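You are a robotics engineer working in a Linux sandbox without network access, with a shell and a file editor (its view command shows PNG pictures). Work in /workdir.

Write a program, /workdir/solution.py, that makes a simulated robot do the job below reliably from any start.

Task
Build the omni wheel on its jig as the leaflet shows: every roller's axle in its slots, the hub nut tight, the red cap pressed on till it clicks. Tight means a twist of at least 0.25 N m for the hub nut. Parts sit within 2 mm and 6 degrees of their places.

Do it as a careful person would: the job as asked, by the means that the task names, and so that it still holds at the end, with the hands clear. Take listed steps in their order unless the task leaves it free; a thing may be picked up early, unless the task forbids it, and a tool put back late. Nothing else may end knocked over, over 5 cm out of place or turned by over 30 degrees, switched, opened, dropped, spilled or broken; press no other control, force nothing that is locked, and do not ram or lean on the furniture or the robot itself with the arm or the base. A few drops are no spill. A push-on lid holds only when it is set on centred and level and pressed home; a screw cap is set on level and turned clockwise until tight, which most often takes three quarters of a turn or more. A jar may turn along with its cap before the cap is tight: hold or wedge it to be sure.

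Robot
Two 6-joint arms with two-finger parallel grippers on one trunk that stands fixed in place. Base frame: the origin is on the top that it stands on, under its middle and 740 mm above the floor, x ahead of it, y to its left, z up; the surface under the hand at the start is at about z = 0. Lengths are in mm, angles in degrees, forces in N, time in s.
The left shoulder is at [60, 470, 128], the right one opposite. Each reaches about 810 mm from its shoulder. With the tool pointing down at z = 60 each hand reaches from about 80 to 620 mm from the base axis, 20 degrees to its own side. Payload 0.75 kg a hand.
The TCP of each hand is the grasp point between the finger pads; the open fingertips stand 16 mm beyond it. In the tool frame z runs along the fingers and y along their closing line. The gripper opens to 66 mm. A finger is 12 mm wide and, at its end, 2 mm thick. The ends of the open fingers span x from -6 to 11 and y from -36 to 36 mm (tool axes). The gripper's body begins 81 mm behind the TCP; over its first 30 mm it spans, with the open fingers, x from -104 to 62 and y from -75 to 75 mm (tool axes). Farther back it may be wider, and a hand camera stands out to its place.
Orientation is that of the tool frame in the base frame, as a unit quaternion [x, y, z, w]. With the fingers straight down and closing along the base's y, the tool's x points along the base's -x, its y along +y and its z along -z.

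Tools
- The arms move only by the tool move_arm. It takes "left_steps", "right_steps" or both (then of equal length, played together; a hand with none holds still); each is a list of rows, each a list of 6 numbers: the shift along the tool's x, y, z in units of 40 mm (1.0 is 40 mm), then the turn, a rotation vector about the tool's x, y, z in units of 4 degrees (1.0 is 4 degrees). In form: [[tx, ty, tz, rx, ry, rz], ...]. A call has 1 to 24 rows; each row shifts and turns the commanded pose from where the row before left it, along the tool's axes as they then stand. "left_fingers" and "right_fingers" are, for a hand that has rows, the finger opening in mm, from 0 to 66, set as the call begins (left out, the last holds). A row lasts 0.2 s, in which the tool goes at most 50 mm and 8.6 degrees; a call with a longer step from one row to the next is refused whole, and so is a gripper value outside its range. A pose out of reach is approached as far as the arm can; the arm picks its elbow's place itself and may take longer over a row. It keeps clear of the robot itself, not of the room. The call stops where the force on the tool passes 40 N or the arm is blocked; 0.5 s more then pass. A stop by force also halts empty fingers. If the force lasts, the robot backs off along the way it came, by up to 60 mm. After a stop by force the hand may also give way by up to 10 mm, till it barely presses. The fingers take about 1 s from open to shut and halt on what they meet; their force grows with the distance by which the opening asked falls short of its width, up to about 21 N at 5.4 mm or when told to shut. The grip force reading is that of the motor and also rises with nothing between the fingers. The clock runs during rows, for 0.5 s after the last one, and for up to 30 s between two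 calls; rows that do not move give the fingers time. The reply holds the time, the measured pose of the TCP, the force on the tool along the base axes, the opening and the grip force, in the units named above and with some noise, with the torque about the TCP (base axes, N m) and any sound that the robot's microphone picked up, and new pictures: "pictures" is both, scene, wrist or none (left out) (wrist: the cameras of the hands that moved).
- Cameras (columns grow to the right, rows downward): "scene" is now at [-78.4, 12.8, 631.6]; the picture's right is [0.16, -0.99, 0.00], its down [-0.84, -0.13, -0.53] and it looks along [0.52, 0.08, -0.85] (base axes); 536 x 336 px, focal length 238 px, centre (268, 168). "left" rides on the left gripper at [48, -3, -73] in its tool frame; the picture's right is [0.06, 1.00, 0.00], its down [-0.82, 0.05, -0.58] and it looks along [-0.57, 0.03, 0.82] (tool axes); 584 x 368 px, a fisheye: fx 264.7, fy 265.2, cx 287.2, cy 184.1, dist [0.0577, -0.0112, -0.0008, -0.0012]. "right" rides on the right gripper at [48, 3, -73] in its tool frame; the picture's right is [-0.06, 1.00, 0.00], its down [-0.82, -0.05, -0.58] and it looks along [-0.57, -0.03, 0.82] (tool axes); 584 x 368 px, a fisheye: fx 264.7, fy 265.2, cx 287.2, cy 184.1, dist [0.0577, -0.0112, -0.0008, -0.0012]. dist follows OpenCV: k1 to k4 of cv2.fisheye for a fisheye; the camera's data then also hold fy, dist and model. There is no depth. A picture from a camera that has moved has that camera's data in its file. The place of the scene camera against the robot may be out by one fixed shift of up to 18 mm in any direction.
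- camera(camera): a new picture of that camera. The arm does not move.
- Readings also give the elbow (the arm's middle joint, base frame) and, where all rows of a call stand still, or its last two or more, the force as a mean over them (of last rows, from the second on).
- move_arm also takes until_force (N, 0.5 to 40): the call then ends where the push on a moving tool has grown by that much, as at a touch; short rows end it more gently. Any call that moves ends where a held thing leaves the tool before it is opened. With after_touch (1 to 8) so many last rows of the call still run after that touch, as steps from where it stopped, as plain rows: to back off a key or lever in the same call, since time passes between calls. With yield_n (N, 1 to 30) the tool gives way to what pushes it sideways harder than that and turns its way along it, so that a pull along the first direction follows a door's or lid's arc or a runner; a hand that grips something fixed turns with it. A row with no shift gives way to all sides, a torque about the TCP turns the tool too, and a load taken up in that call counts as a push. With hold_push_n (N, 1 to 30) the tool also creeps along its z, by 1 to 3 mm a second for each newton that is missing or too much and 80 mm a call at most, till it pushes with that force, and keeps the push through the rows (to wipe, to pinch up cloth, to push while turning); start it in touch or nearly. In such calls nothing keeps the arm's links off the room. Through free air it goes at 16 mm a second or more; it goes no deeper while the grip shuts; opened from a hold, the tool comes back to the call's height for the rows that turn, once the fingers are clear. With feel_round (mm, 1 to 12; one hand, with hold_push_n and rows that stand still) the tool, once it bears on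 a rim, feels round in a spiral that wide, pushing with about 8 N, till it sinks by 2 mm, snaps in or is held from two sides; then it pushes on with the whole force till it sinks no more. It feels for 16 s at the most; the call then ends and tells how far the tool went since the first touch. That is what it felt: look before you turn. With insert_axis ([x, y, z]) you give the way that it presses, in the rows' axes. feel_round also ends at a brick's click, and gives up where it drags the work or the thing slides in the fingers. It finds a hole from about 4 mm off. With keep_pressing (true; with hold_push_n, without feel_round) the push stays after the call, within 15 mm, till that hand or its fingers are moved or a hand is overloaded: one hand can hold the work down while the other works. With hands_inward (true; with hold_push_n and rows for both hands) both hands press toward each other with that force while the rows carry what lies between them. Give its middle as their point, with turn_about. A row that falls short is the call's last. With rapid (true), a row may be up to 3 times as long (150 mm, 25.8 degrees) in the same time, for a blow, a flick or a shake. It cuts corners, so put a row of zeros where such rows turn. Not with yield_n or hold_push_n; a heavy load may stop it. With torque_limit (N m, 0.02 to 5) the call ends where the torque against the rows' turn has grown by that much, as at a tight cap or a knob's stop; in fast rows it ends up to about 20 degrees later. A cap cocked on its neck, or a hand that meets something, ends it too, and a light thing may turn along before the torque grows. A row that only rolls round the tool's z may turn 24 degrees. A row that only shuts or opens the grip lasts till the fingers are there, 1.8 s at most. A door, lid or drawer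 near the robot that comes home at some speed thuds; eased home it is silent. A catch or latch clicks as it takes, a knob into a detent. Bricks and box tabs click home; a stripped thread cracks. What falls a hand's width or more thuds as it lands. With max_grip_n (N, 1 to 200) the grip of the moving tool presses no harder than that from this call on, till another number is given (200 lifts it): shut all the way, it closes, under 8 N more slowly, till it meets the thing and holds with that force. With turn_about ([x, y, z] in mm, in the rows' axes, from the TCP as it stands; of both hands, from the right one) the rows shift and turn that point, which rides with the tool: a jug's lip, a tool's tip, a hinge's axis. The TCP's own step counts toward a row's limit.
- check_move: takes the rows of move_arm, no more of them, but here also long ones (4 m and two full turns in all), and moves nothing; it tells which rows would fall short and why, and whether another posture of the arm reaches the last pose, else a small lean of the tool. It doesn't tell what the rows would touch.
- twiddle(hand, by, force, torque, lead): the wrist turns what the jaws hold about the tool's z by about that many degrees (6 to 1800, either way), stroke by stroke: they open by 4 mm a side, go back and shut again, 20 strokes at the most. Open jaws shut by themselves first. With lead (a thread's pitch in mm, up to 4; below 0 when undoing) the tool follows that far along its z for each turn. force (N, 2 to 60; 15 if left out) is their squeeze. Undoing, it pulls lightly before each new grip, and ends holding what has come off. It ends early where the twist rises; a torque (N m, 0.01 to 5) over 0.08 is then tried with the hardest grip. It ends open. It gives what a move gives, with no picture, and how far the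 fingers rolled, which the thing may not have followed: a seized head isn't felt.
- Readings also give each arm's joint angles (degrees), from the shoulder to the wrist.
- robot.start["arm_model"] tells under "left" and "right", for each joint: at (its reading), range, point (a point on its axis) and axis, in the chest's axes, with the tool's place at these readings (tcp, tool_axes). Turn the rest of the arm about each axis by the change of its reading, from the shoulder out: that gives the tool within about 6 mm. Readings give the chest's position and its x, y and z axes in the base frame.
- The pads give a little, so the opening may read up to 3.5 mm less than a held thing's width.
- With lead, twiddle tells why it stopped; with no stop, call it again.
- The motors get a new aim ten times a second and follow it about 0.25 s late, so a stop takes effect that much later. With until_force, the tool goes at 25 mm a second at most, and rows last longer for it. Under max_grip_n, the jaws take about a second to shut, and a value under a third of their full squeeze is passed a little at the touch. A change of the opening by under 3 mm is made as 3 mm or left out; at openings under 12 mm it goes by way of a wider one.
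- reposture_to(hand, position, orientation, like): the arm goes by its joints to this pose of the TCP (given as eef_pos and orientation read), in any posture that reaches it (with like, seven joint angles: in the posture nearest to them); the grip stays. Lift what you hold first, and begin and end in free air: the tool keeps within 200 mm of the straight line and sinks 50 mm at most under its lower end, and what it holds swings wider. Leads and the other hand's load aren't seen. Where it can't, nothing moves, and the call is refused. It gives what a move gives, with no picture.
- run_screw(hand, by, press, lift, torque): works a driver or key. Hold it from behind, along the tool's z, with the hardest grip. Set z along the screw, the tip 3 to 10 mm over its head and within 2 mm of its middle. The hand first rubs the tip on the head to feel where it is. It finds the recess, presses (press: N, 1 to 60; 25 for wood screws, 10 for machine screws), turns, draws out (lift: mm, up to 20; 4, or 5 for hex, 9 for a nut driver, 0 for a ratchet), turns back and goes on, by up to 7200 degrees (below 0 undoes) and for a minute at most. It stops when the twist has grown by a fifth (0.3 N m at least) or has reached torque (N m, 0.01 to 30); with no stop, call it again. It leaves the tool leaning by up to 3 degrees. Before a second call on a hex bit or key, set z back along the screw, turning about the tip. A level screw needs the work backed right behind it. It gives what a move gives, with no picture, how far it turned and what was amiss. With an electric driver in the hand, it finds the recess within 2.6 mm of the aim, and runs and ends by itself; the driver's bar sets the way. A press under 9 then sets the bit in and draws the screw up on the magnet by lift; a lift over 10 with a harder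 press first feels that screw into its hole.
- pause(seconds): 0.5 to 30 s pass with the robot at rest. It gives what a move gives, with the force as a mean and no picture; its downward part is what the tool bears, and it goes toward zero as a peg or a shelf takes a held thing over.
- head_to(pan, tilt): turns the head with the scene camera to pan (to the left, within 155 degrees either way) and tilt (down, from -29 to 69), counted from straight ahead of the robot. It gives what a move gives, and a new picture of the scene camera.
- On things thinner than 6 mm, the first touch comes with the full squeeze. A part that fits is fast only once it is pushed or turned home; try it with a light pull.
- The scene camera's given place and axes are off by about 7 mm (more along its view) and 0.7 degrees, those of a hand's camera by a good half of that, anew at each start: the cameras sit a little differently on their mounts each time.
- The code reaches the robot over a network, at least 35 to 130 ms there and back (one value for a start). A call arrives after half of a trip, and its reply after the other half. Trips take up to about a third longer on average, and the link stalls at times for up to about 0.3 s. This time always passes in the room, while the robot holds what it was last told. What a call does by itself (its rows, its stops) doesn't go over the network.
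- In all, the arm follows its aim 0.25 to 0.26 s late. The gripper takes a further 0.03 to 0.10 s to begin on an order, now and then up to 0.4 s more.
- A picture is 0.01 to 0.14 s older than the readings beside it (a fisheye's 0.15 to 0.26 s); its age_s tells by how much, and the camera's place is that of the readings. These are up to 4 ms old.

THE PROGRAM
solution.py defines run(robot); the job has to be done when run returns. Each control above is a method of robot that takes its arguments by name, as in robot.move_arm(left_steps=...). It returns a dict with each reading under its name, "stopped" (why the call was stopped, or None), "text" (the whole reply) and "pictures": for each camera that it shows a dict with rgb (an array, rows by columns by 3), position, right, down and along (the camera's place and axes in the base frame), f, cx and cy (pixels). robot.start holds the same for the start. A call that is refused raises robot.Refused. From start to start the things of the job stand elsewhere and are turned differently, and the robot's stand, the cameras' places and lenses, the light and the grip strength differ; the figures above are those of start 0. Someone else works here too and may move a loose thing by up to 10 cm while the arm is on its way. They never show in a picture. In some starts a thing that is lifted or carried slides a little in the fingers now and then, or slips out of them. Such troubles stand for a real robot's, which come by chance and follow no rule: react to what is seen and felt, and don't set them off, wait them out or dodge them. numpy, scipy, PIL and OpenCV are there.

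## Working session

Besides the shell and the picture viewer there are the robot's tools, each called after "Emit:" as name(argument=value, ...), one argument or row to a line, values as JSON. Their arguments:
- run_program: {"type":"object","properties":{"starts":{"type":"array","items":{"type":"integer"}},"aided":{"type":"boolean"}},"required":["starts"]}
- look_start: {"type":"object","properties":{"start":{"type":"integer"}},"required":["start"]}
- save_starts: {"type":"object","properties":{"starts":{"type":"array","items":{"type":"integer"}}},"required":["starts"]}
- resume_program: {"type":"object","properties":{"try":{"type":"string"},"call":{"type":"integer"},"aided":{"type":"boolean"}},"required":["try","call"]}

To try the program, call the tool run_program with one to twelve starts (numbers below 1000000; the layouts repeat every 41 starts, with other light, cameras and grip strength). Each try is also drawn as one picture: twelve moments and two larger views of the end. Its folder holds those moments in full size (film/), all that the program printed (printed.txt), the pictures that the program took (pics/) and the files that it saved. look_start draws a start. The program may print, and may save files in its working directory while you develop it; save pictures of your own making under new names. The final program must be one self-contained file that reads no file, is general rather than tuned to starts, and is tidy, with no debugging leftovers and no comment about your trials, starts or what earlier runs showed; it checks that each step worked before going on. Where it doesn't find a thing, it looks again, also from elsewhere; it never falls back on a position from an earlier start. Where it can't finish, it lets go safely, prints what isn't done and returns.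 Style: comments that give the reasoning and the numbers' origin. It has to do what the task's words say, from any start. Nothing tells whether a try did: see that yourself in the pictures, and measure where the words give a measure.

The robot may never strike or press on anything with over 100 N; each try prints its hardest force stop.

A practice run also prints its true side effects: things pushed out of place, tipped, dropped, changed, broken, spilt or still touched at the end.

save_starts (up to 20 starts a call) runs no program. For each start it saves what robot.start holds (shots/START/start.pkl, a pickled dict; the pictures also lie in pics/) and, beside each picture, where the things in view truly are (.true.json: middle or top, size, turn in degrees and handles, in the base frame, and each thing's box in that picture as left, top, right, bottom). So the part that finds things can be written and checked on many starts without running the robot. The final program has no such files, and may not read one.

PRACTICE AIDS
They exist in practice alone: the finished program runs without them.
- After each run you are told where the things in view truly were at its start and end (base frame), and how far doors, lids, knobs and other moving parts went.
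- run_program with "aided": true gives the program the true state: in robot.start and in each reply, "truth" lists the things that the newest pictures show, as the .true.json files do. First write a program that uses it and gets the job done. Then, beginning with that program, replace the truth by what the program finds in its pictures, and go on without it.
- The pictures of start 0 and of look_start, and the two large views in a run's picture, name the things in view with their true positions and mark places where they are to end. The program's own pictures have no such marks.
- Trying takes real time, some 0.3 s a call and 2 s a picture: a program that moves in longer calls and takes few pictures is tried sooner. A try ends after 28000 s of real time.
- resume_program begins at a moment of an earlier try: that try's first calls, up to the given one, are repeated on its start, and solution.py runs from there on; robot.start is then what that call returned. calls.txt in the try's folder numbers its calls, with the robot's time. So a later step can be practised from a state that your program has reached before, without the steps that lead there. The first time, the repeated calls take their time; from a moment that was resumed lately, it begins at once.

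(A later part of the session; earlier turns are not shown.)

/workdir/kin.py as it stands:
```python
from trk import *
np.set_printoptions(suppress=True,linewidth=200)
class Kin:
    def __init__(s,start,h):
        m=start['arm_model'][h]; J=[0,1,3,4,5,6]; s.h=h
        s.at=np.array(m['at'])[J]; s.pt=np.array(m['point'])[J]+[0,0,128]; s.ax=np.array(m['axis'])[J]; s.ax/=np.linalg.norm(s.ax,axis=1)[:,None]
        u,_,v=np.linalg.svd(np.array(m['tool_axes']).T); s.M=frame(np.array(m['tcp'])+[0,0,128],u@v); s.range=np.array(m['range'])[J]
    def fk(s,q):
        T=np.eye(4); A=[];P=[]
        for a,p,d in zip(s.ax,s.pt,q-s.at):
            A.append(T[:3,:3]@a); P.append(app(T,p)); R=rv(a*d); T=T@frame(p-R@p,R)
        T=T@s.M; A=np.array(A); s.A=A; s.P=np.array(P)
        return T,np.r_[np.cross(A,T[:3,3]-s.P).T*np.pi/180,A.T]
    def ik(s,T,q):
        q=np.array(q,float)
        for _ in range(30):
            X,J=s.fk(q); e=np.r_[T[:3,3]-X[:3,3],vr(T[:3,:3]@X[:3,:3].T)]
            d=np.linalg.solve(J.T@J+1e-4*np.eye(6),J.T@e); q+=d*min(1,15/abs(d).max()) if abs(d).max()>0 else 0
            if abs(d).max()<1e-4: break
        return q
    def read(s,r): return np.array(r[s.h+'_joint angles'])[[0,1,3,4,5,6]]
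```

```bash
cd /workdir; cat trk.py; cat e2.py; cat lay.py mont.py
```

```text
from geo import *
from scipy.spatial import ConvexHull
def polar(r,a,z=0.):
    a=np.radians(a); return np.stack(np.broadcast_arrays(r*np.cos(a),r*np.sin(a),z),-1)
def at(P,z):
    P=np.array(P,float); return np.c_[P[:,:2],np.full(len(P),z)]
class Shape:
    def __init__(s,step=2.5,counts=None):
        s.P=[];s.D=[];s.tag=[];s.hulls=[];s.lathes=[];s.step=step;s.counts=counts;s.made=[];s.solid_on=counts is None
    def line(s,pts,tag=0,closed=False):
        pts=np.array(pts,float)
        if closed: pts=np.r_[pts,pts[:1]]
        for a,b in zip(pts[:-1],pts[1:]):
            L=np.linalg.norm(b-a); n=max(1,int(round(L/s.step))) if s.counts is None else s.counts[len(s.made)]
            s.made.append(n)
            t=(np.arange(n)+.5)/n; s.P.append(a+t[:,None]*(b-a)); s.D.append(np.tile((b-a)/L,(n,1))); s.tag+=[tag]*n
    def arc(s,r,z,a0=0,a1=360,tag=0,c=(0,0,0)):
        n=max(1,int(round(np.radians(a1-a0)*r/s.step))) if s.counts is None else s.counts[len(s.made)]
        s.made.append(n)
        a=a0+(np.arange(n)+.5)/n*(a1-a0); s.P.append(polar(r,a,z)+c); s.D.append(polar(1,a+90)); s.tag+=[tag]*n
    def hull(s,pts):
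        if s.solid_on: s.hulls.append(np.unique(ConvexHull(pts).equations.round(5),axis=0))
    def prism(s,poly,z0,z1): s.hull(np.r_[at(poly,z0),at(poly,z1)])
    def lathe(s,prof,tag=0,solid=True):
        prof=np.array(prof,float); s.lathes.append((prof,tag))
        if solid: s.hull(np.concatenate([polar(r,np.arange(0,360,18),z) for r,z in prof]))
    def done(s):
        s.P=np.concatenate(s.P) if s.P else np.zeros((0,3)); s.D=np.concatenate(s.D) if s.D else np.zeros((0,3)); s.tag=np.array(s.tag,int)
        s.rings=[]
        for prof,tag in s.lathes:
            for a,b in zip(prof[:-1],prof[1:]):
                L=np.linalg.norm(b-a); n=max(1,int(round(L/s.step))) if s.counts is None else s.counts[len(s.made)]
                s.made.append(n)
                for t in (np.arange(n)+.5)/n: s.rings.append([*(a+t*(b-a)),*((b-a)/L),tag])
        s.rings=np.array(s.rings).reshape(-1,5)
        if s.hulls: s.planes=np.concatenate(s.hulls).astype(np.float32); s.first=np.cumsum([0]+[len(h) for h in s.hulls[:-1]])
        return s
    def edges(s,eye):
        r,z,dr,dz,tag=s.rings.T
        c=(r+dr/np.where(abs(dz)<1e-6,1e-6,dz)*(eye[2]-z))/(np.hypot(*eye[:2])+1e-6)
        ok=np.tile(abs(c)<.97,2); h=np.degrees(np.arccos(np.clip(c,-1,1))); a=np.degrees(np.arctan2(eye[1],eye[0]))+np.r_[h,-h]
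        t=lambda v:np.tile(v,2)
        P=polar(t(r),a,t(z)); D=polar(t(dr),a,t(dz))
        return np.r_[s.P,P],np.r_[s.D,D],np.r_[s.tag,t(tag)],np.r_[np.ones(len(s.P),bool),ok]
    def hides(s,P,eye,grow=-0.25):
        if not s.hulls or not len(P): return np.zeros(len(P),bool)
        e=(s.planes[:,:3]@eye+s.planes[:,3]-grow).astype(np.float32)[:,None]
        p=s.planes[:,:3]@P.T.astype(np.float32)+(s.planes[:,3:]-np.float32(grow))
        with np.errstate(divide='ignore',invalid='ignore'): t=e/(e-p)
        lo=np.maximum.reduceat(np.where(e>0,np.where(p>0,np.float32(2),t),np.float32(0)),s.first)
        hi=np.minimum.reduceat(np.where((e<=0)&(p>0),t,np.float32(1)),s.first)
        return (lo<hi).any(0)
def spider(s,turn,a,g,R,rh,z0,z1,slot=None,tag=0):
    c,n=np.cos(np.radians(36)),np.sin(np.radians(36))
    uv=lambda u,v:np.array([u*c+v*n,u*n-v*c,0])
    root=np.array([np.sqrt(rh**2-a*a),a,0]); knee=np.array([(g+a*c)/n,a,0]); tip=uv(np.sqrt(R*R-g*g),g)
    half=np.degrees(np.arctan2(tip[1],tip[0])); h0=np.degrees(np.arcsin(a/rh))
    M=np.array([1,-1,1])
    for k in range(5):
        A=turn+72*k; Q=rv([0,0,A]).T
        for m in (1,M):
            f=lambda pts,z: at(np.array(pts)*m@Q,z)
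            s.line(f([root,knee,tip],z0),tag)
            if slot:
                u1,u2,zo=slot
                s.line(f([root,knee,uv(u1,g),[u1/c,0,0]],z1),tag); s.line(f([uv(u2,g),tip],zo),tag)
            else: s.line(f([root,knee,tip],z1),tag); zo=z1
            s.line(np.r_[f([tip],z0),f([tip],zo)],tag); s.line(np.r_[f([knee],z0),f([knee],z1)],tag)
        s.arc(R,z0,A-half,A+half,tag); s.arc(R,zo,A-half,A+half,tag)
        s.prism(np.array([root*[.9,1,1],knee,knee*M,root*[.9,-1,1]])@Q,z0,z1)
        s.prism(np.r_[[knee,knee*M],polar(R,np.linspace(-half,half,4))]@Q,z0,zo)
        if slot: s.prism(np.array([knee,knee*M,uv(u1,g),uv(u1,g)*M,[u1/c,0,0]])@Q,z0,z1)
    return h0
def gaps(s,turn,h0,r,z):
    for k in range(5): s.arc(r,z,turn+72*k+h0,turn+72*k+72-h0)
def pent(r,z,turn=0): return polar(r,turn+72*np.arange(5),z)
MID=dict(a0=4.5,g0=21.5,R0=62,h1=7,rh=22,a=6,g=21.5,R=62,z2=15,z3=29,zo=27,u1=48,u2=55.5,rb=19,top=36,rp=15.5)
def middle(p,counts=None):
    s=Shape(counts=counts)
    spider(s,0,p['a0'],p['g0'],p['R0'],p['rh'],0,p['h1'])
    h=spider(s,36,p['a'],p['g'],p['R'],p['rh'],p['z2'],p['z3'],(p['u1'],p['u2'],p['zo']))
    s.lathe([(p['rh'],0),(p['rh'],p['z3'])]); gaps(s,36,h,p['rh'],p['z3'])
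    s.lathe([(p['rb'],p['z3']),(p['rb'],p['top'])]); s.arc(p['rb'],p['top'])
    s.line(pent(p['rp'],p['top']),closed=True)
    return s.done()
COV=dict(a=4.5,g=21.5,R=62,h1=7,rb=26,top=19,rp=14.5)
def cover(p,counts=None):
    s=Shape(counts=counts)
    h=spider(s,36,p['a'],p['g'],p['R'],p['rb'],0,p['h1'])
    s.lathe([(p['rb'],0),(p['rb'],p['top'])]); s.arc(p['rb'],p['top']); gaps(s,36,h,p['rb'],0)
    s.line(pent(p['rp'],p['top']),closed=True)
    return s.done()
HUB=dict(a=5.5,g=21.5,R=62,rh=22,z2=26,z3=40,zo=38,u1=48,u2=55.5,rp=14.5,zc=88,rq=11,zp=91,rs=5,zs=114,jx=35,jy=75,jz=6,sx=23,sy=62,sr=3.7,rj=30,zj=18)
def hub(p,counts=None):
    s=Shape(counts=counts)
    h=spider(s,0,p['a'],p['g'],p['R'],p['rh'],p['z2'],p['z3'],(p['u1'],p['u2'],p['zo']))
    s.lathe([(p['rh'],p['zj']),(p['rh'],p['z3'])]); gaps(s,0,h,p['rh'],p['z3']); s.arc(p['rh'],p['zj'])
    lo,mid,hi=pent(p['rp'],p['z3']),pent(p['rp'],p['zc']),pent(p['rq'],p['zp'])
    for ring in (lo,mid,hi): s.line(ring,1,closed=True)
    for k in range(5): s.line([lo[k],mid[k],hi[k]],1)
    s.hull(np.r_[lo,mid,hi]); s.lathe([(p['rs'],p['zp']),(p['rs'],p['zs'])],1); s.arc(p['rs'],p['zs'],tag=1)
    s.lathe([(p['rj'],p['jz']),(p['rj'],p['zj'])],2); s.arc(p['rj'],p['zj'],tag=2); s.arc(p['rj'],p['jz'],tag=2)
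    x,y=p['jx'],p['jy']
    for m in (1,-1):
        s.line([[m*x,-y+8,p['jz']],[m*x,y-8,p['jz']]],2); s.line([[-x+8,m*y,p['jz']],[x-8,m*y,p['jz']]],2)
        for n in (1,-1): s.arc(p['sr'],p['jz'],tag=2,c=(m*p['sx'],n*p['sy'],0))
    s.prism([[x,y],[x,-y],[-x,-y],[-x,y]],0,p['jz'])
    return s.done()
ROL=dict(r0=12,r1=11.2,r2=8.8,L=20,rw=6,ra=2,La=25)
def roller(p,counts=None):
    s=Shape(1.5,counts)
    t=np.linspace(-1,1,9); A=np.linalg.solve([[.25,.0625],[1,1]],[p['r0']-p['r1'],p['r0']-p['r2']])
    s.lathe(np.c_[p['r0']-A[0]*t**2-A[1]*t**4,t*p['L']])
    for m in (1,-1):
        s.arc(p['r2'],m*p['L']); s.arc(p['rw'],m*p['L'],tag=1); s.arc(p['ra'],m*p['La'],tag=2)
        s.lathe([(p['ra'],m*p['L']),(p['ra'],m*p['La'])],2)
    return s.done()
FIN=dict(xn=8.5,xf=-3,zt=16,yt=0.5,ot=2,xk=18.4,zk=-35,yk=7,ok=21,xb=-25,zb=-46)
def finger(p,m=1,counts=None):
    s=Shape(counts=counts); M=np.array([1,m,1])
    y=lambda z:p['yt']+(p['yk']-p['yt'])*(z-p['zt'])/(p['zk']-p['zt'])
    near=[p['xn'],p['yt'],p['zt']];far=[p['xf'],p['yt'],p['zt']];knee=[p['xk'],p['yk'],p['zk']];back=[p['xb'],y(p['zb']),p['zb']]
    onear=[p['xn'],p['ot'],p['zt']];oknee=[p['xk'],p['ok'],p['zk']]
    s.line(np.array([back,far,near,knee])*M); s.line(np.array([onear,oknee])*M,1)
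    s.hull(np.array([near,far,knee,back,onear,oknee,[p['xf'],p['ot'],p['zt']],[p['xb'],26,p['zb']]])*M)
    s.hull(np.array([[x,v,z] for x,z in [(18.4,-35),(25.5,-42),(27,-48),(25,-54),(19,-57),(19,-81),(-22,-81),(-27,-46)] for v in (y(z),min(26.5,21+(-35-z)*.5))])*M)
    return s.done()
GAM=[1.]
def prep(pic):
    if not hasattr(pic,'img'):
        pic.img=cv2.GaussianBlur(255*(pic.rgb.astype(np.float32)/255)**GAM[0],(0,0),0.6)
    return pic.img
def seen(pic,shape,T,others=(),tags=None):
    eye=inv(T)[:3,3]; P,D,tag,ok=shape.edges(eye)
    if tags is not None: ok&=np.isin(tag,tags)
    C=app(T,P); uv=pic.px(C); h,w=pic.rgb.shape[:2]
    ok&=(uv[:,0]>4)&(uv[:,0]<w-5)&(uv[:,1]>4)&(uv[:,1]<h-5)&(C[:,2]>.5*np.hypot(C[:,0],C[:,1]))
    i=np.flatnonzero(ok); i=i[~shape.hides(P[i],eye)]
    for o,To,grow in others:
        Ti=inv(To); i=i[~o.hides(app(Ti,C[i]),Ti[:3,3],grow)]
    t=pic.px(app(T,P[i]+D[i]*.1))-uv[i]; L=np.linalg.norm(t,axis=1)
    good=L*10*np.linalg.norm(C[i],axis=1)/pic.f[0]>.3; i=i[good]; t=t[good]/L[good,None]
    return i,P[i],uv[i],np.c_[-t[:,1],t[:,0]]
def profile(pic,uv,n,reach):
    img=prep(pic); k=np.arange(-reach-1,reach+1.01,.5); t=np.c_[n[:,1],-n[:,0]]
    g=(uv[:,None,None]+k[None,None,:,None]*n[:,None,None]+np.array([-1.5,0,1.5])[None,:,None,None]*t[:,None,None]).astype(np.float32).reshape(-1,len(k),2)
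    v=cv2.remap(img,g[...,0],g[...,1],cv2.INTER_CUBIC,borderMode=cv2.BORDER_REPLICATE).reshape(len(uv),3,len(k),-1).mean(1)
    G=np.linalg.norm(v[:,2:]-v[:,:-2],axis=2); k=k[1:-1]
    nz=((v.mean(2)[:,2:-2]/255+1e-3)**(1/GAM[0])); nz=(1.5+4*nz)*GAM[0]*nz**(GAM[0]-1)
    a,b,c=G[:,:-2],G[:,1:-1],G[:,2:]
    peak=(b>a)&(b>=c); pos=k[1:-1]+.25*(a-c)/np.minimum(a-2*b+c,-1e-6)
    return np.where(peak,pos,0),np.where(peak,b**2/(b**2+(1.5*nz)**2),0)
def match(pos,q,r,sig):
    w=q*np.exp(-.5*((pos-r[:,None])/sig)**2); W=w.sum(1)
    return (w*pos).sum(1)/(W+1e-9), W/(W+.25)*(w*q).sum(1)/(W+1e-9)
def fit(pic,shape,T,others=(),sd=(5,5,5,3,3,3),sigs=(4,2.5,1.5,1,.8),tags=None,centre=(0,0,0)):
    T0=T; Cn=frame(centre); Pr=np.diag(1/np.array(sd,float)**2)
    for sig in sigs:
        i,P,uv,n=seen(pic,shape,T,others,tags)
        if len(i)<8: return T,0,None
        pos,q=profile(pic,uv,n,np.ceil(2.5*sig))
        f=lambda X:((pic.px(app(X,P))-uv)*n).sum(1)
        J=np.array([f(T@Cn@nudge(e*.01)@inv(Cn))*100 for e in np.eye(6)]).T
        d0=twist(inv(T0@Cn)@T@Cn); d=np.zeros(6)
        for _ in range(5):
            m,w=match(pos,q,J@d,sig); w=w/(sig*2)**2
            H=J.T@(J*w[:,None])+Pr; d=np.linalg.solve(H,J.T@(w*m)-Pr@d0)
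        T=T@Cn@nudge(d)@inv(Cn)
    m,w=match(pos,q,J@d,sig)
    return T,float(np.mean((q*(abs(pos-(J@d)[:,None])<1)).max(1))),np.sqrt(np.diag(np.linalg.inv(H)))
def slide(pic,shape,T,others=(),reach=30,tags=None):
    img=prep(pic)
    if not hasattr(pic,'ori'):
        b=cv2.GaussianBlur(img,(0,0),.8); gx=cv2.Sobel(b,-1,1,0)/8; gy=cv2.Sobel(b,-1,0,1)/8
        xx,xy,yy=(gx*gx).sum(2),(gx*gy).sum(2),(gy*gy).sum(2); e=xx+yy+4.**2
        pic.ori=[cv2.GaussianBlur(v,(0,0),1.2) for v in ((xx-yy)/e,2*xy/e)]
    i,P,uv,n=seen(pic,shape,T,others,tags)
    if len(i)<8: return T,0
    k=max(1,len(i)//300); uv=uv[::k];n=n[::k]
    g=np.arange(-reach,reach+1,2); h,w=img.shape[:2]; u=np.round(uv).astype(int)
    X=np.clip(u[:,0,None,None]+g[None,None,:],0,w-1); Y=np.clip(u[:,1,None,None]+g[None,:,None],0,h-1)
    S=(np.tensordot(n[:,0]**2-n[:,1]**2,pic.ori[0][Y,X],1)+np.tensordot(2*n[:,0]*n[:,1],pic.ori[1][Y,X],1))/len(uv)
    y,x=np.unravel_index(S.argmax(),S.shape); c=uv.mean(0)
    a,b=pic.ray(c),pic.ray(c+[g[x],g[y]])
    return frame(R=rv(np.degrees(np.cross(a,b))))@T,S.max()
def draw(pic,items,k=3,box=None,g=.7):
    im=cv2.resize((255*(pic.rgb[...,::-1]/255.)**g).astype(np.uint8),None,fx=k,fy=k,interpolation=cv2.INTER_CUBIC); al=[]
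    for shape,T,others in items:
        i,P,uv,n=seen(pic,shape,T,others); al.append(uv)
        for u,v in uv: cv2.circle(im,(int(((u+.5)*k-.5)*16),int(((v+.5)*k-.5)*16)),14,(0,255,255),-1,cv2.LINE_AA,4)
    if box is not None:
        if np.isscalar(box): c=np.clip((al[0].min(0)+al[0].max(0))/2,box/2,[584-box/2,368-box/2]).astype(int); box=[c[0]-box//2,c[1]-box//2,c[0]+box//2,c[1]+box//2]
        im=im[int(box[1]*k):int(box[3]*k),int(box[0]*k):int(box[2]*k)]
    return np.ascontiguousarray(im[::-1,::-1])
def sheet(ims,dst,cols):
    h=min(i.shape[0] for i in ims); w=min(i.shape[1] for i in ims); ims=[i[:h,:w] for i in ims]
    while len(ims)%cols: ims.append(ims[0]*0)
    cv2.imwrite(dst,np.vstack([np.hstack(ims[i:i+cols]) for i in range(0,len(ims),cols)]))
def bundle(build,p,views,free,sigs=(2,1.5,1,1,.8),psd=2.0,vsd=(50,50,50,30,30,30)):
    # views: list of dict(pic,T,others)
    p=dict(p); p0=dict(p)
    for sig in sigs:
        S=build(p); alt=[build({**p,k:p[k]+.02},counts=S.made) for k in free]; rows=[]
        for v in views:
            pic,T=v['pic'],v['T']; i,P,uv,n=seen(pic,S,T,v['others']); eye=inv(T)[:3,3]
            pos,q=profile(pic,uv,n,np.ceil(2.5*sig))
            f=lambda X,P:((pic.px(app(X,P))-uv)*n).sum(1)
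            rows.append((np.array([f(T@nudge(e*.01),P)*100 for e in np.eye(6)]).T,np.array([f(T,a.edges(eye)[0][i])*50 for a in alt]).T,pos,q))
        m=len(free); x=np.zeros(m+6*len(views))
        for it in range(4):
            H=np.diag(np.r_[np.full(m,1/psd**2),np.tile(1/np.array(vsd,float)**2,len(views))]); b=np.zeros(len(x)); b[:m]=-np.array([p[k]-p0[k] for k in free])/psd**2; ee=[]
            for j,(Jt,Jp,pos,q) in enumerate(rows):
                ix=np.r_[np.arange(m),m+6*j+np.arange(6)]; J=np.c_[Jp,Jt]; r=J@x[ix]; mm,w=match(pos,q,r,sig); ee.append(np.sqrt((w*(mm-r)**2).sum()/w.sum()))
                H[np.ix_(ix,ix)]+=J.T@(J*w[:,None]); b[ix]+=J.T@(w*mm)
            x=np.linalg.solve(H,b)
        for k,d in zip(free,x): p[k]+=d
        for j,v in enumerate(views): v['T']=v['T']@nudge(x[m+6*j:m+6*j+6])
    sd=np.sqrt(np.diag(np.linalg.inv(H)))
    print('rms',np.round(np.mean(ee),2),' '.join(f'{k}={p[k]:.2f}({s:.2f})' for k,s in zip(free,sd)))
    return p
def tool(rep,h): return frame(rep[h+'_eef_pos'],Rot.from_quat(rep[h+'_orientation']).as_matrix())
FS={m:finger(FIN,m) for m in (1,-1)}
def fingers(Tct,w,grow=1.5): return [(FS[m],Tct@frame([0,m*w/2,0]),grow) for m in (1,-1)]
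def shots(run):
    out=[]
    for k,l in enumerate(pickle.load(open(run+'/log.pkl','rb'))):
        r=l[2]
        for h in ('left','right'):
            if h in r.get('pictures',{}) and h+'_eef_pos' in r:
                pic=Pic(r['pictures'][h]); out.append(dict(k=k,pic=pic,h=h,rep=r,tool=tool(r,h),w=r[h+'_grip_width'],others=fingers(inv(pic.T)@tool(r,h),r[h+'_grip_width'],2.5)))
    return out
def run(robot):
    b=Bot(robot)
    rng=np.random.default_rng(0)
    def rep(h,p,R):
        try: r=b.call('reposture_to',hand=h,position=[float(x) for x in p],orientation=[float(x) for x in Rot.from_matrix(R).as_quat()])
        except robot.Refused as e: print('refused',h,p,e); r=b.go(h,p,R)
        b.cmd[h]=(np.array(p,float),R); print('rep',b.err(h),r['t'],r[h+'_force']); return r
    rep('right',[300,-350,200],down(30))
    r=rep('left',[200,60,200],down(-60)); print(r['text'])
    print(b.call('check_move',left_steps=[[0,0,1,0,0,0],[-8,0,0,0,0,0]]))
    for h in('left','right'):
        for w in (66,45,24,0):
            r=b.go(h,b.cmd[h][0],hold=6,pictures='wrist',**{h+'_fingers':w}); print(h,w,r[h+'_grip_width'],r[h+'_grasp_force'],len(b.log)-1)
        r=b.go(h,b.cmd[h][0],hold=6,**{h+'_fingers':66})
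    # the right camera looks at the left hand
    rep('left',[180,40,130],down(-60))
    rep('right',[180,-90,150],down(90,-45))
    for yaw in (-90,0,-45):
        b.go('left',b.cmd['left'][0],down(yaw),hold=2)
        b.call('camera',camera='right'); print('side',len(b.log)-1)
    rep('right',[300,-350,200],down(30))
    h='left'
    b.go(h,[180,100,180],down(-50))
    b.go(h,[278,125,150],down(-50))
    p0=np.array([278,125,150.])
    print('walk from',len(b.log))
    for i in range(40):
        s=[2,4,8,12][i%4]
        p=b.cmd[h][0]+rng.normal(size=3)*s*[0.6,0.6,1]
        p=np.clip(p,p0-15,p0+15)
        R=down(-50)@rv(rng.normal(size=3)*1.0)
        b.go(h,p,R,hold=1,pictures='wrist')
    print('walk to',len(b.log))
    for i in range(16):
        yaw=rng.uniform(-150,50)
        p=np.array([300,100,160])+rv([0,0,yaw])@[-30+rng.normal()*10,rng.normal()*15,0]
        b.go(h,p,down(yaw,rng.normal()*8+5,rng.normal()*8),hold=1,pictures='wrist')
    print('wide to',len(b.log))
    b.go(h,[180,188,160],down(-50))
    b.go(h,[180,188,60],hold=2,pictures='wrist')
    r=b.call('move_arm',left_steps=[[0,0,0.1,0,0,0]]*20,until_force=8,pictures='wrist'); print(r['text'])
    for i in range(2):
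        r=b.call('move_arm',left_steps=[[0]*6]*2); print(r['left_eef_pos'],r['left_force'])
    for i in range(6):
        r=b.call('move_arm',left_steps=[[0,0,-0.05,0,0,0]]); print(r['left_eef_pos'],r['left_force'])
    r=b.call('move_arm',left_steps=[[0]*6],left_fingers=0,pictures='wrist'); print(r['text'])
    b.cmd[h]=b.pose(h)
    r=b.go(h,b.cmd[h][0]+[0,0,50],hold=1,pictures='wrist'); print([t for t in r['truth'] if t['centre'][2]>25],r['left_eef_pos'],r['left_grip_width'])
    b.go(h,[180,188,170])
    for a in (144,):
        c=np.array([300,100,0])+rv([0,0,a])@[52,0,0]
        for yaw,lean in ((a-270,15),(a-90,-15)):
            b.go(h,c+[0,0,170],down(yaw,0,lean))
            for z in (110,85,70):
                r=b.go(h,c+[0,0,z],hold=1,pictures='wrist'); print([t for t in r['truth'] if t['centre'][2]>25 and t['name']=='rubber roller'],r['left_eef_pos'],r['left_grip_width'],len(b.log)-1)
            b.go(h,c+[0,0,170])
    b.save()
from kin import *
def truth(s):
    d={}
    for t in (s,s+41):
        for f in glob.glob(f'shots/{t}/pics/*.true.json'):
            for x in json.load(open(f))['things']:
                if not any(k[0]==x['name'] and np.hypot(*(np.array(k[1])-x['centre'])[:2])<12 for k in d): d[(x['name'],tuple(x['centre']))]=x
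    return list(d.values())
if __name__=='__main__':
    ims=[]
    for s in range(41):
        T=truth(s); pic=loadpic(f'shots/{s}/pics/000_scene.png')
        hub=[t['centre'] for t in T if t['name']=='hub plate']; racks=[t for t in T if t['name']=='roller rack']
        out=[]
        for t in T:
            if t['name'] in('rubber roller','hub nut','thread cap'):
                c=np.array(t['centre'][:2]); msg=''
                if hub and np.hypot(*(c-hub[0][:2]-[2,0]))<100: msg+=f" hub{(c-hub[0][:2]-[2,0]).astype(int)}"
                for r in racks:
                    l=rv([0,0,r['yaw']])[:2,:2].T@(c-r['centre'][:2])
                    if abs(l[0])<52 and abs(l[1])<140: msg+=f" rack{l.round().astype(int)}"
                if np.hypot(*c)<100: msg+=f' pole{c.astype(int)}'
                for o in T:
                    if o is not t and o['name']!='roller rack' and o['name']!='hub plate':
                        dd=np.hypot(*(c-o['centre'][:2]))-o['size'][1]/2-t['size'][1]/2
                        if dd<18: msg+=f" {o['name'][:6]}{dd:.0f}"
                if msg: out.append(f"{t['name'].split()[1]} y{t['yaw']:.0f} z{t['centre'][2]:.0f}{msg}")
        print(s,len(racks),'; '.join(out))
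        ims.append(rect(pic,pic.T,(330,0),0,330,0.42))
    sheet([np.ascontiguousarray(i) for i in ims[:36]],'v/a.png',6)
import sys, cv2, numpy as np
def mont(ims,dst,cols=2,k=1.3,rot=True,box=None,labels=None):
    out=[]
    for i,im in enumerate(ims):
        if isinstance(im,str): lab=im.split('/')[-1]; im=cv2.imread(im)
        else: lab=str(i)
        if labels: lab=labels[i]
        if rot: im=im[::-1,::-1]
        if box: im=im[box[1]:box[3],box[0]:box[2]]
        im=cv2.resize(np.ascontiguousarray(im),None,fx=k,fy=k,interpolation=cv2.INTER_CUBIC)
        cv2.putText(im,lab,(5,15),0,0.5,(0,255,255),1); out.append(im)
    while len(out)%cols: out.append(out[0]*0)
    cv2.imwrite(dst,np.vstack([np.hstack(out[i:i+cols]) for i in range(0,len(out),cols)]))
if __name__=='__main__':
    import glob
    d,dst,cols,k=sys.argv[1:5]; box=None; ids=sys.argv[5:]
    if ',' in ids[0]: box=[int(x) for x in ids[0].split(',')]; ids=ids[1:]
    mont([sorted(glob.glob(f'{d}/pics/{i}*.png'))[0] for i in ids],dst,int(cols),float(k),True,box)
```

View /workdir/start0/pics/000_scene.png

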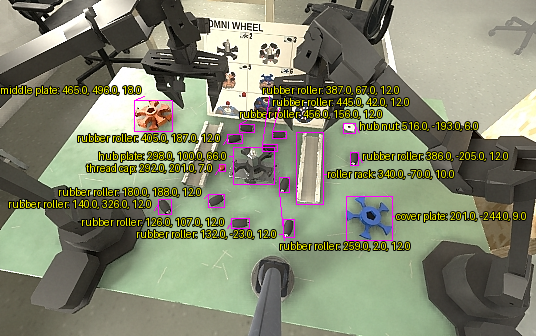

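```bash
cd /workdir; python3 - <<'E'
import pickle,glob,json
for f in ['f2.pkl','f4.pkl']:
    d=pickle.load(open(f,'rb')); print(f, d if not isinstance(d,(list,tuple)) else [ {k:round(float(v),2) for k,v in x.items()} if isinstance(x,dict) and all(isinstance(v,(int,float)) for v in x.values()) else type(x) for x in d])
print(open('shots/0/pics/000_scene.true.json').read()[:2500])
s=pickle.load(open('shots/0/start.pkl','rb')); print(s.keys()); print(s['arm_model']); print(s['text'][:1500])
E
ls runs; cat f5.py f7.py; ls runs/007_start0 runs/007_start0/film
```

```text
f2.pkl [{'a0': 4.37, 'g0': 22.85, 'R0': 61.99, 'h1': 10.71, 'rh': 21.58, 'a': 5.27, 'g': 21.15, 'R': 61.7, 'z2': 10.81, 'z3': 27.21, 'zo': 27.31, 'u1': 47.93, 'u2': 55.5, 'rb': 19.71, 'top': 36.29, 'rp': 15.03}, {'a': 4.27, 'g': 22.77, 'R': 61.7, 'h1': 7.64, 'rb': 26.22, 'top': 18.36, 'rp': 14.97}, {'a': 5.15, 'g': 21.3, 'R': 61.7, 'rh': 21.65, 'z2': 31.34, 'z3': 47.64, 'zo': 47.62, 'u1': 47.93, 'u2': 55.5, 'rp': 15.06, 'zc': 89.31, 'rq': 11.91, 'zp': 93.59, 'rs': 5.04, 'zs': 114.0, 'jx': 34.38, 'jy': 75.18, 'jz': 7.22, 'sx': 24.27, 'sy': 64.6, 'sr': 3.66, 'rj': 30.23, 'zj': 17.92}, <class 'list'>]
f4.pkl [{'a': 5.14, 'g': 21.26, 'R': 61.7, 'rh': 21.79, 'z2': 30.49, 'z3': 46.86, 'zo': 46.99, 'u1': 47.8, 'u2': 55.5, 'rp': 15.01, 'zc': 88.4, 'rq': 11.91, 'zp': 92.89, 'rs': 4.94, 'zs': 113.05, 'jx': 34.27, 'jy': 74.32, 'jz': 7.19, 'sx': 24.09, 'sy': 64.11, 'sr': 3.42, 'rj': 30.18, 'zj': 17.92}, <class 'list'>]
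{"time_s": 0.0, "things": [{"name": "rubber roller", "centre": [140.0, 326.0, 12.0], "size": [50.0, 24.0, 24.0], "yaw": -132.0, "tilt": 0, "foot_top_z": [0.0, 24.0], "box": [158, 199, 171, 214]}, {"name": "rubber roller", "centre": [132.0, -23.0, 12.0], "size": [50.0, 24.0, 24.0], "yaw": 171.0, "tilt": 0, "foot_top_z": [0.0, 24.0], "box": [283, 219, 294, 237]}, {"name": "rubber roller", "centre": [180.0, 188.0, 12.0], "size": [50.0, 24.0, 24.0], "yaw": -50.0, "tilt": 0, "foot_top_z": [0.0, 24.0], "box": [208, 194, 224, 207]}, {"name": "rubber roller", "centre": [126.0, 107.0, 12.0], "size": [50.0, 24.0, 24.0], "yaw": 104.0, "tilt": 0, "foot_top_z": [0.0, 24.0], "box": [231, 218, 249, 228]}, {"name": "rubber roller", "centre": [456.0, 156.0, 12.0], "size": [50.0, 24.0, 24.0], "yaw": -92.0, "tilt": 0, "foot_top_z": [0.0, 24.0], "box": [239, 124, 254, 132]}, {"name": "rubber roller", "centre": [445.0, 42.0, 12.0], "size": [50.0, 24.0, 24.0], "yaw": -78.0, "tilt": 0, "foot_top_z": [0.0, 24.0], "box": [272, 131, 286, 138]}, {"name": "rubber roller", "centre": [259.0, 2.0, 12.0], "size": [50.0, 24.0, 24.0], "yaw": 170.0, "tilt": 0, "foot_top_z": [0.0, 24.0], "box": [279, 177, 289, 192]}, {"name": "rubber roller", "centre": [386.0, -205.0, 12.0], "size": [50.0, 24.0, 24.0], "yaw": 171.0, "tilt": 0, "foot_top_z": [0.0, 24.0], "box": [350, 152, 358, 165]}, {"name": "rubber roller", "centre": [405.0, 187.0, 12.0], "size": [50.0, 24.0, 24.0], "yaw": 119.0, "tilt": 0, "foot_top_z": [0.0, 24.0], "box": [227, 134, 242, 143]}, {"name": "rubber roller", "centre": [387.0, 67.0, 12.0], "size": [50.0, 24.0, 24.0], "yaw": 96.0, "tilt": 0, "foot_top_z": [0.0, 24.0], "box": [262, 144, 277, 151]}, {"name": "middle plate", "centre": [465.0, 496.0, 18.0], "size": [123.0, 123.0, 36.0], "yaw": -142.0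, "tilt": 0, "foot_top_z": [0.0, 36.0], "box": [134, 100, 172, 131]}, {"name": "cover plate", "centre": [201.0, -244.0, 9.0], "size": [123.0, 119.0, 19.0], "yaw": -140.0, "tilt": 0, "foot_top_z": [0.0, 19.0], "box": [346, 196, 392, 240]}, {"name": "hub nut", "centre": [516.0, -193.0, 6.0], "size": [38.0, 38.0, 12.0], "yaw": -17.0, "tilt": 0, "foot_top_z": [0.0, 12.0], "box": [343, 123, 355, 133]}, {"name": "thread cap", "centre": [292.0, 201.0, 7.0], "size": [18.0, 18.0, 14.0], "yaw": -89.0, "tilt": 0, "foot_top_z": [0.0, 14.0], "box": [219, 164, 225, 171]}, {"name": "hub plate", "centre": [298.0, 100.0, 66.0], "size": [122.0, 119.0, 95.0], "yaw": -90.0, "tilt": 0, "foot_top_z": [18.0, 1
dict_keys(['stopped', 'text', 't', 'left_eef_pos', 'left_orientation', 'left_force', 'left_wrist_torque', 'left_grip_width', 'left_grasp_force', 'left_joint angles', 'left_elbow', 'right_eef_pos', 'right_orientation', 'right_force', 'right_wrist_torque', 'right_grip_width', 'right_grasp_force', 'right_joint angles', 'right_elbow', 'chest position', 'chest axes', 'head pan, tilt', 'pictures', 'arm_model'])
{'left': {'at': [49.1, -1.14, 0.0, 82.04, 0.0, 99.59, 49.0], 'range': [[-175.0, 175.0], [-104.0, 70.0], [0.0, 0.0], [2.0, 178.0], [-175.0, 175.0], [-105.0, 126.0], [-175.0, 175.0]], 'point': [[60.0, 470.0, -48.0], [60.0, 470.0, 0.0], [60.0, 470.0, 0.0], [95.1, 429.5, 301.2], [224.4, 280.2, 332.8], [289.0, 205.6, 348.6], [288.4, 206.3, 243.9]], 'axis': [[0.0, 0.0, -1.0], [0.7559, 0.6547, 0.0], [0.0, 0.0, 0.0], [0.7559, 0.6547, 0.0], [-0.6465, 0.7464, -0.1582], [0.7559, 0.6547, 0.0], [0.0056, -0.0064, 1.0]], 'slides': [False, False, False, False, False, False, False], 'tcp': [288.0, 206.9, 148.9], 'tool_axes': [[-1.0, 0.001, 0.0048], [0.0011, 1.0, 0.0064], [-0.0048, 0.0064, -1.0]]}, 'right':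 {'at': [62.61, 34.87, 0.0, 33.93, 0.06, 112.03, 62.46], 'range': [[-175.0, 175.0], [-104.0, 70.0], [0.0, 0.0], [2.0, 178.0], [-175.0, 175.0], [-105.0, 126.0], [-175.0, 175.0]], 'point': [[60.0, -470.0, -48.0], [60.0, -470.0, 0.0], [60.0, -470.0, 0.0], [161.4, -274.3, 212.1], [247.1, -108.8, 284.5], [290.0, -26.0, 320.7], [289.2, -27.3, 215.9]], 'axis': [[0.0, 0.0, 1.0], [-0.8879, 0.46, 0.0], [0.0, 0.0, 0.0], [-0.8879, 0.46, 0.0], [0.4289, 0.8278, 0.3617], [-0.8881, 0.4597, 0.001], [-0.0075, -0.0123, -0.9999]], 'slides': [False, False, False, False, False, False, False], 'tcp': [288.6, -28.5, 120.9], 'tool_axes': [[-1.0, -0.0023, 0.0068], [-0.0024, 0.9999, -0.0123], [-0.0067, -0.0123, -0.9999]]}}
t: 0.0
left_eef_pos: [288.2, 206.4, 276.9]
left_orientation: [0.001, 1.0, 0.003, -0.003]
left_force: [-0.3, -0.3, 0.0]
left_wrist_torque: [0.0, -0.01, -0.03]
left_grip_width: 65.9
left_grasp_force: 0.0
left_joint angles: [49.1, -1.1, 0.0, 82.0, 0.0, 99.6, 49.0]
left_elbow: [95.0, 429.1, 428.8]
right_eef_pos: [288.6, -28.4, 248.9]
right_orientation: [-0.001, 1.0, -0.006, -0.003]
right_force: [0.1, 1.2, 0.7]
right_wrist_torque: [0.0, 0.03, -0.02]
right_grip_width: 65.9
right_grasp_force: 0.0
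right_joint angles: [62.6, 34.9, 0.0, 33.9, 0.1, 112.0, 62.5]
right_elbow: [160.9, -273.9, 340.1]
chest position: [0.1, 0.0, 127.7]
chest axes: [[1.0, -0.0002, 0.0], [0.0002, 1.0, 0.0], [0.0, 0.0, 1.0]]
head pan, tilt: [8.9, 58.1]
002_start1
005_start0
006_start0
007_start0
from kin import *
import sys
log=pickle.load(open(sys.argv[1]+'/log.pkl','rb'))
K=Kin(log[0][2],'left'); C=tool(log[0][2],'left'); qp=qcp=np.zeros(6); rows=[]
for k,(n,a,r) in enumerate(log):
    if n=='reposture_to' and a['hand']=='left': C=frame(a['position'],Rot.from_quat(a['orientation']).as_matrix())
    if n=='move_arm' and 'left_steps' in a:
        for s in a['left_steps']: C=C@nudge(np.array(s)*[40,40,40,4,4,4])
    if 'left_eef_pos' not in r: continue
    q=K.ik(tool(r,'left'),K.read(r)); qc=K.ik(C,q)
    f=lambda v:' '.join(f'{x:5.2f}' for x in v)
    if int(sys.argv[2])<=k<int(sys.argv[3]): print(k,'dc',f(qc-qcp),'| dq',f(q-qp),'| e',f(qc-q))
    qp=q;qcp=qc
from kin import *
GAM[0]=1.5
def both(p,w,counts=None):
    s=Shape(counts=counts)
    y=lambda z:p['yt']+(p['yk']-p['yt'])*(z-p['zt'])/(p['zk']-p['zt'])
    for m in(1,-1):
        f=lambda P:(np.array(P,float)+[0,w/2,0])*[1,m,1]
        near=[p['xn'],p['yt'],p['zt']];far=[p['xf'],p['yt'],p['zt']];knee=[p['xk'],p['yk'],p['zk']];back=[p['xb'],y(p['zb']),p['zb']]
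        s.line(f([back,far,near,knee])); s.line(f([[p['xn'],p['ot'],p['zt']],[p['xk'],p['ok'],p['zk']]]),1)
        s.line(f([[p['xi'],y(-45),-45],[p['xa'],y(-2),-2]]))
    return s.done()
P={**FIN,'xi':-15.5,'xa':.8,'zb':-42,'xb':-23.5}
views=[]
for st in range(0,30):
    r=pickle.load(open(f'shots/{st}/start.pkl','rb'))
    for h in('left','right'):
        pic=Pic(r['pictures'][h]); X=inv(pic.T)@tool(r,h); S=both(P,66)
        T,s=slide(pic,S,X,(),16); T,sc,sd=fit(pic,S,T,sd=(3,3,3,1,1,1),centre=inv(X)[:3,3])
        views.append(dict(pic=pic,T=T,others=(),X=X,h=h,sc=sc))
for it in range(3):
    P=bundle(lambda p,counts=None:both(p,66,counts),P,views,[k for k in P if k not in('zk','zb','zt','xn','yt')],sigs=(2,1.5,1),vsd=(3,3,3,.5,.5,.5))
    for v in views: v['T'],v['sc'],sd=fit(v['pic'],both(P,66),v['X']@frame(twist(inv(v['X'])@v['T']@frame([0,0,0]))[:3]),sd=(3,3,3,.5,.5,.5),centre=inv(v['X'])[:3,3])
for h in('left','right'):
    D=np.array([np.r_[(inv(v['X'])@v['T']@frame([3,0,16]))[:3,3]-[3,0,16],twist(inv(v['X'])@v['T'])[3:],v['sc']] for v in views if v['h']==h])
    G=np.array([twist(inv(v['X'])) for v in views if v['h']==h])
    print(h,D.mean(0).round(2),D.std(0).round(2),D[:,6].min(),'\n given',G.mean(0).round(2),G.std(0).round(2),'f',np.std([v['pic'].f[0] for v in views]))
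sheet([draw(v['pic'],[(both(P,66),v['T'],())],1.5) for v in views[:2]+views[6:8]],'v/a.png',2)
runs/007_start0:
calls.txt
film
film.png
log.pkl
pics
printed.txt
solution.py

runs/007_start0/film:
00_0s.png
01_12s.png
02_27s.png
03_46s.png
04_57s.png
05_69s.png
06_80s.png
07_92s.png
08_108s.png
09_130s.png
10_145s.png
11_158s.png
```

```bash
cd /workdir; python3 - <<'E'
import json
d=json.load(open('shots/0/pics/000_scene.true.json'))
print(d.keys())
for t in d['things'][10:]: print(t)
for k in d:
    if k!='things': print(k,d[k])
E
tail -40 runs/007_start0/printed.txt | cut -c1-400; ls runs/007_start0/pics | tail -20
```

```text
dict_keys(['time_s', 'things'])
{'name': 'middle plate', 'centre': [465.0, 496.0, 18.0], 'size': [123.0, 123.0, 36.0], 'yaw': -142.0, 'tilt': 0, 'foot_top_z': [0.0, 36.0], 'box': [134, 100, 172, 131]}
{'name': 'cover plate', 'centre': [201.0, -244.0, 9.0], 'size': [123.0, 119.0, 19.0], 'yaw': -140.0, 'tilt': 0, 'foot_top_z': [0.0, 19.0], 'box': [346, 196, 392, 240]}
{'name': 'hub nut', 'centre': [516.0, -193.0, 6.0], 'size': [38.0, 38.0, 12.0], 'yaw': -17.0, 'tilt': 0, 'foot_top_z': [0.0, 12.0], 'box': [343, 123, 355, 133]}
{'name': 'thread cap', 'centre': [292.0, 201.0, 7.0], 'size': [18.0, 18.0, 14.0], 'yaw': -89.0, 'tilt': 0, 'foot_top_z': [0.0, 14.0], 'box': [219, 164, 225, 171]}
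{'name': 'hub plate', 'centre': [298.0, 100.0, 66.0], 'size': [122.0, 119.0, 95.0], 'yaw': -90.0, 'tilt': 0, 'foot_top_z': [18.0, 114.0], 'box': [233, 147, 274, 184]}
{'name': 'roller rack', 'centre': [340.0, -70.0, 10.0], 'size': [64.0, 244.0, 20.0], 'yaw': -90.0, 'tilt': 0, 'foot_top_z': [0.0, 20.0], 'box': [296, 132, 323, 204]}
time_s 0.0
head pan, tilt: [8.9, 58.1]
stopped in row 13 (left hand): the force on the tool changed by as much as was asked; the commanded pose now lies on the row's line, as far along as the tool got
[180.8, 187.3, 16.7] [-1.2, 0.3, 1.4]
[180.8, 187.3, 16.7] [-0.7, 0.6, 1.9]
[180.3, 188.4, 16.7] [-0.5, 0.5, -0.8]
[179.8, 189.5, 17.0] [-0.4, 0.0, -2.1]
[179.8, 189.4, 17.1] [-0.2, -0.2, -3.1]
[179.4, 190.6, 17.1] [0.0, -0.1, -4.6]
[178.8, 191.7, 17.9] [0.5, 0.3, -4.9]
[178.9, 191.5, 20.1] [-0.5, -0.6, -4.8]
t: 137.6
left_eef_pos: [179.7, 191.6, 21.4]
left_orientation: [0.423, 0.906, 0.009, -0.008]
left_force: [0.7, -0.8, 0.2]
left_mean force: [0.73, -0.75, -2.26]
left_wrist_torque: [-0.01, -0.02, 0.0]
left_grip_width: 23.0
left_grasp_force: 20.9
left_joint angles: [66.8, 4.9, 0.0, 127.1, -0.2, 49.5, 16.8]
left_elbow: [93.0, 392.1, 422.1]
right_eef_pos: [299.4, -350.3, 195.5]
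right_orientation: [-0.259, 0.966, -0.002, -0.009]
right_force: [-0.2, -0.2, -1.1]
right_mean force: [0.08, 0.18, -0.06]
right_wrist_torque: [0.0, 0.02, 0.03]
right_grip_width: 65.9
right_grasp_force: 0.1
right_joint angles: [26.6, -16.1, 0.0, 113.3, -0.1, 83.9, -3.5]
right_elbow: [37.0, -482.1, 433.1]
left joints allow a turn about the tool's z of: [190.0, -150.0]
chest position: [0.1, 0.0, 127.7]
chest axes: [[1.0, 0.0, 0.0], [0.0, 1.0, 0.0], [0.0, 0.0, 1.0]]
head pan, tilt: [8.9, 58.1]
[{'name': 'rubber roller', 'centre': [185.0, 194.0, 61.0], 'size': [50.0, 24.0, 24.0], 'yaw': -50.0, 'tilt': 28, 'foot_top_z': [44.0, 77.0]}, {'name': 'hub plate', 'centre': [298.0, 100.0, 66.0], 'size': [122.0, 119.0, 95.0], 'yaw': -90.0, 'tilt': 0, 'foot_top_z': [18.0, 114.0]}] [178.6, 193.5, 69.7] 23.0
[{'name': 'rubber roller', 'centre': [254.0, 127.0, 117.0], 'size': [50.0, 24.0, 24.0], 'yaw': -125.0, 'tilt': 43, 'foot_top_z': [99.0, 136.0]}] [256.7, 127.3, 125.2] 23.0 96
[{'name': 'rubber roller', 'centre': [254.0, 128.0, 91.0], 'size': [50.0, 24.0, 24.0], 'yaw': -125.0, 'tilt': 43, 'foot_top_z': [73.0, 110.0]}] [257.5, 127.6, 99.3] 23.0 97
[{'name': 'rubber roller', 'centre': [256.0, 126.0, 77.0], 'size': [50.0, 24.0, 24.0], 'yaw': -125.0, 'tilt': 43, 'foot_top_z': [59.0, 96.0]}] [258.8, 125.9, 85.0] 23.0 98
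[{'name': 'rubber roller', 'centre': [262.0, 138.0, 115.0], 'size': [50.0, 24.0, 24.0], 'yaw': 54.0, 'tilt': 15, 'foot_top_z': [99.0, 131.0]}] [257.9, 128.1, 123.0] 23.0 102
[{'name': 'rubber roller', 'centre': [262.0, 137.0, 91.0], 'size': [50.0, 24.0, 24.0], 'yaw': 54.0, 'tilt': 15, 'foot_top_z': [75.0, 107.0]}] [258.6, 127.2, 98.8] 23.0 103
[{'name': 'rubber roller', 'centre': [263.0, 136.0, 77.0], 'size': [50.0, 24.0, 24.0], 'yaw': 54.0, 'tilt': 15, 'foot_top_z': [61.0, 93.0]}] [259.4, 126.4, 85.2] 23.0 104
101_left.json
101_left.png
102_left.json
102_left.png
112_left.json
112_left.png
114_left.json
114_left.png
117_left.json
117_left.png
118_left.json
118_left.png
120_left.json
120_left.png
125_left.json
125_left.png
126_left.json
126_left.png
127_left.json
127_left.png
```

View /workdir/runs/007_start0/film.png

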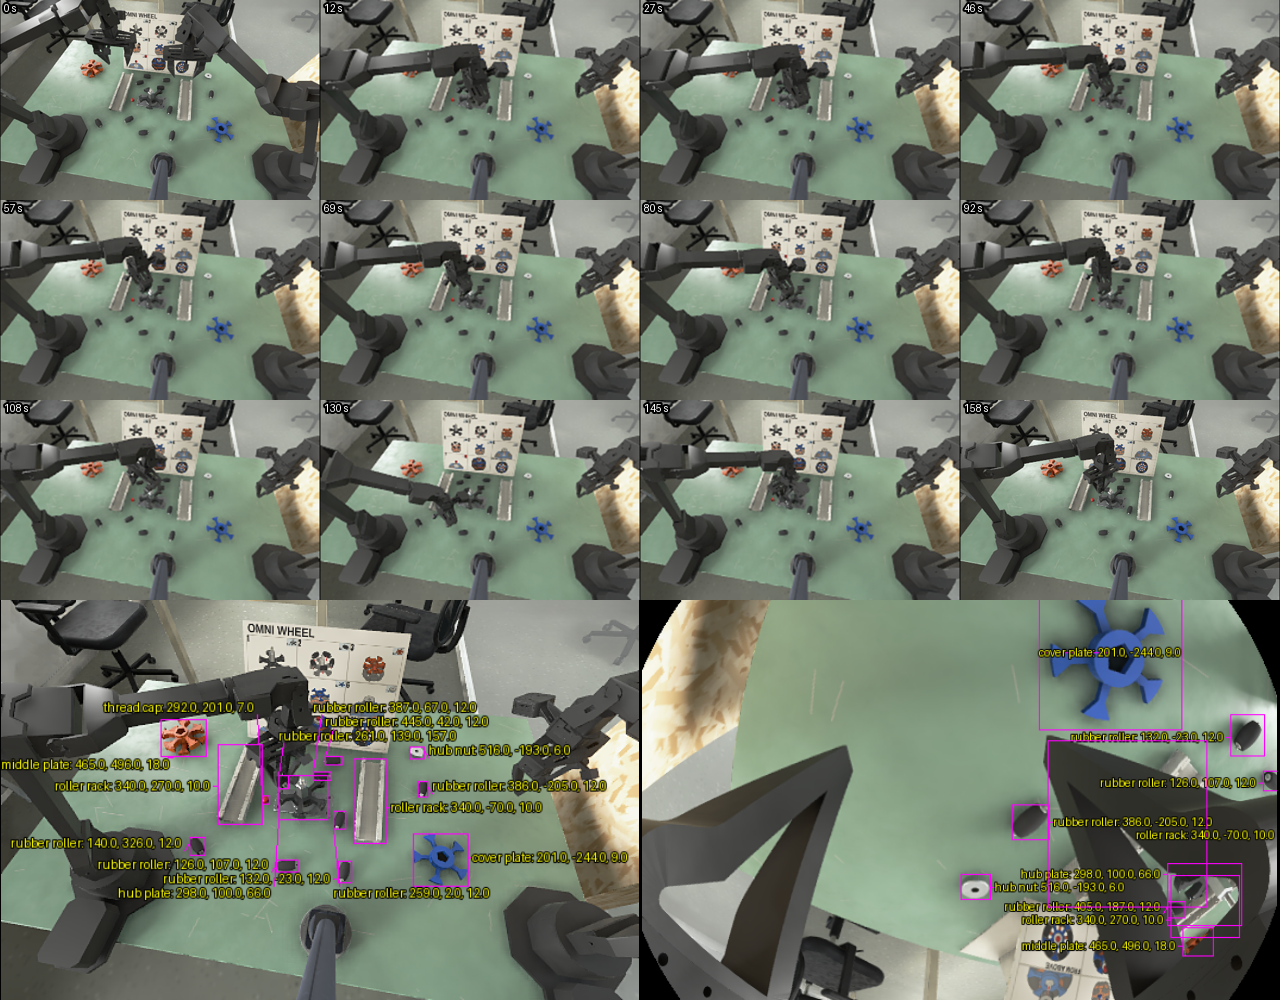

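```bash
cd /workdir; python3 mont.py runs/007_start0 v/a.png 2 1.4 101 112 120 127
```

```text
(no output)
```

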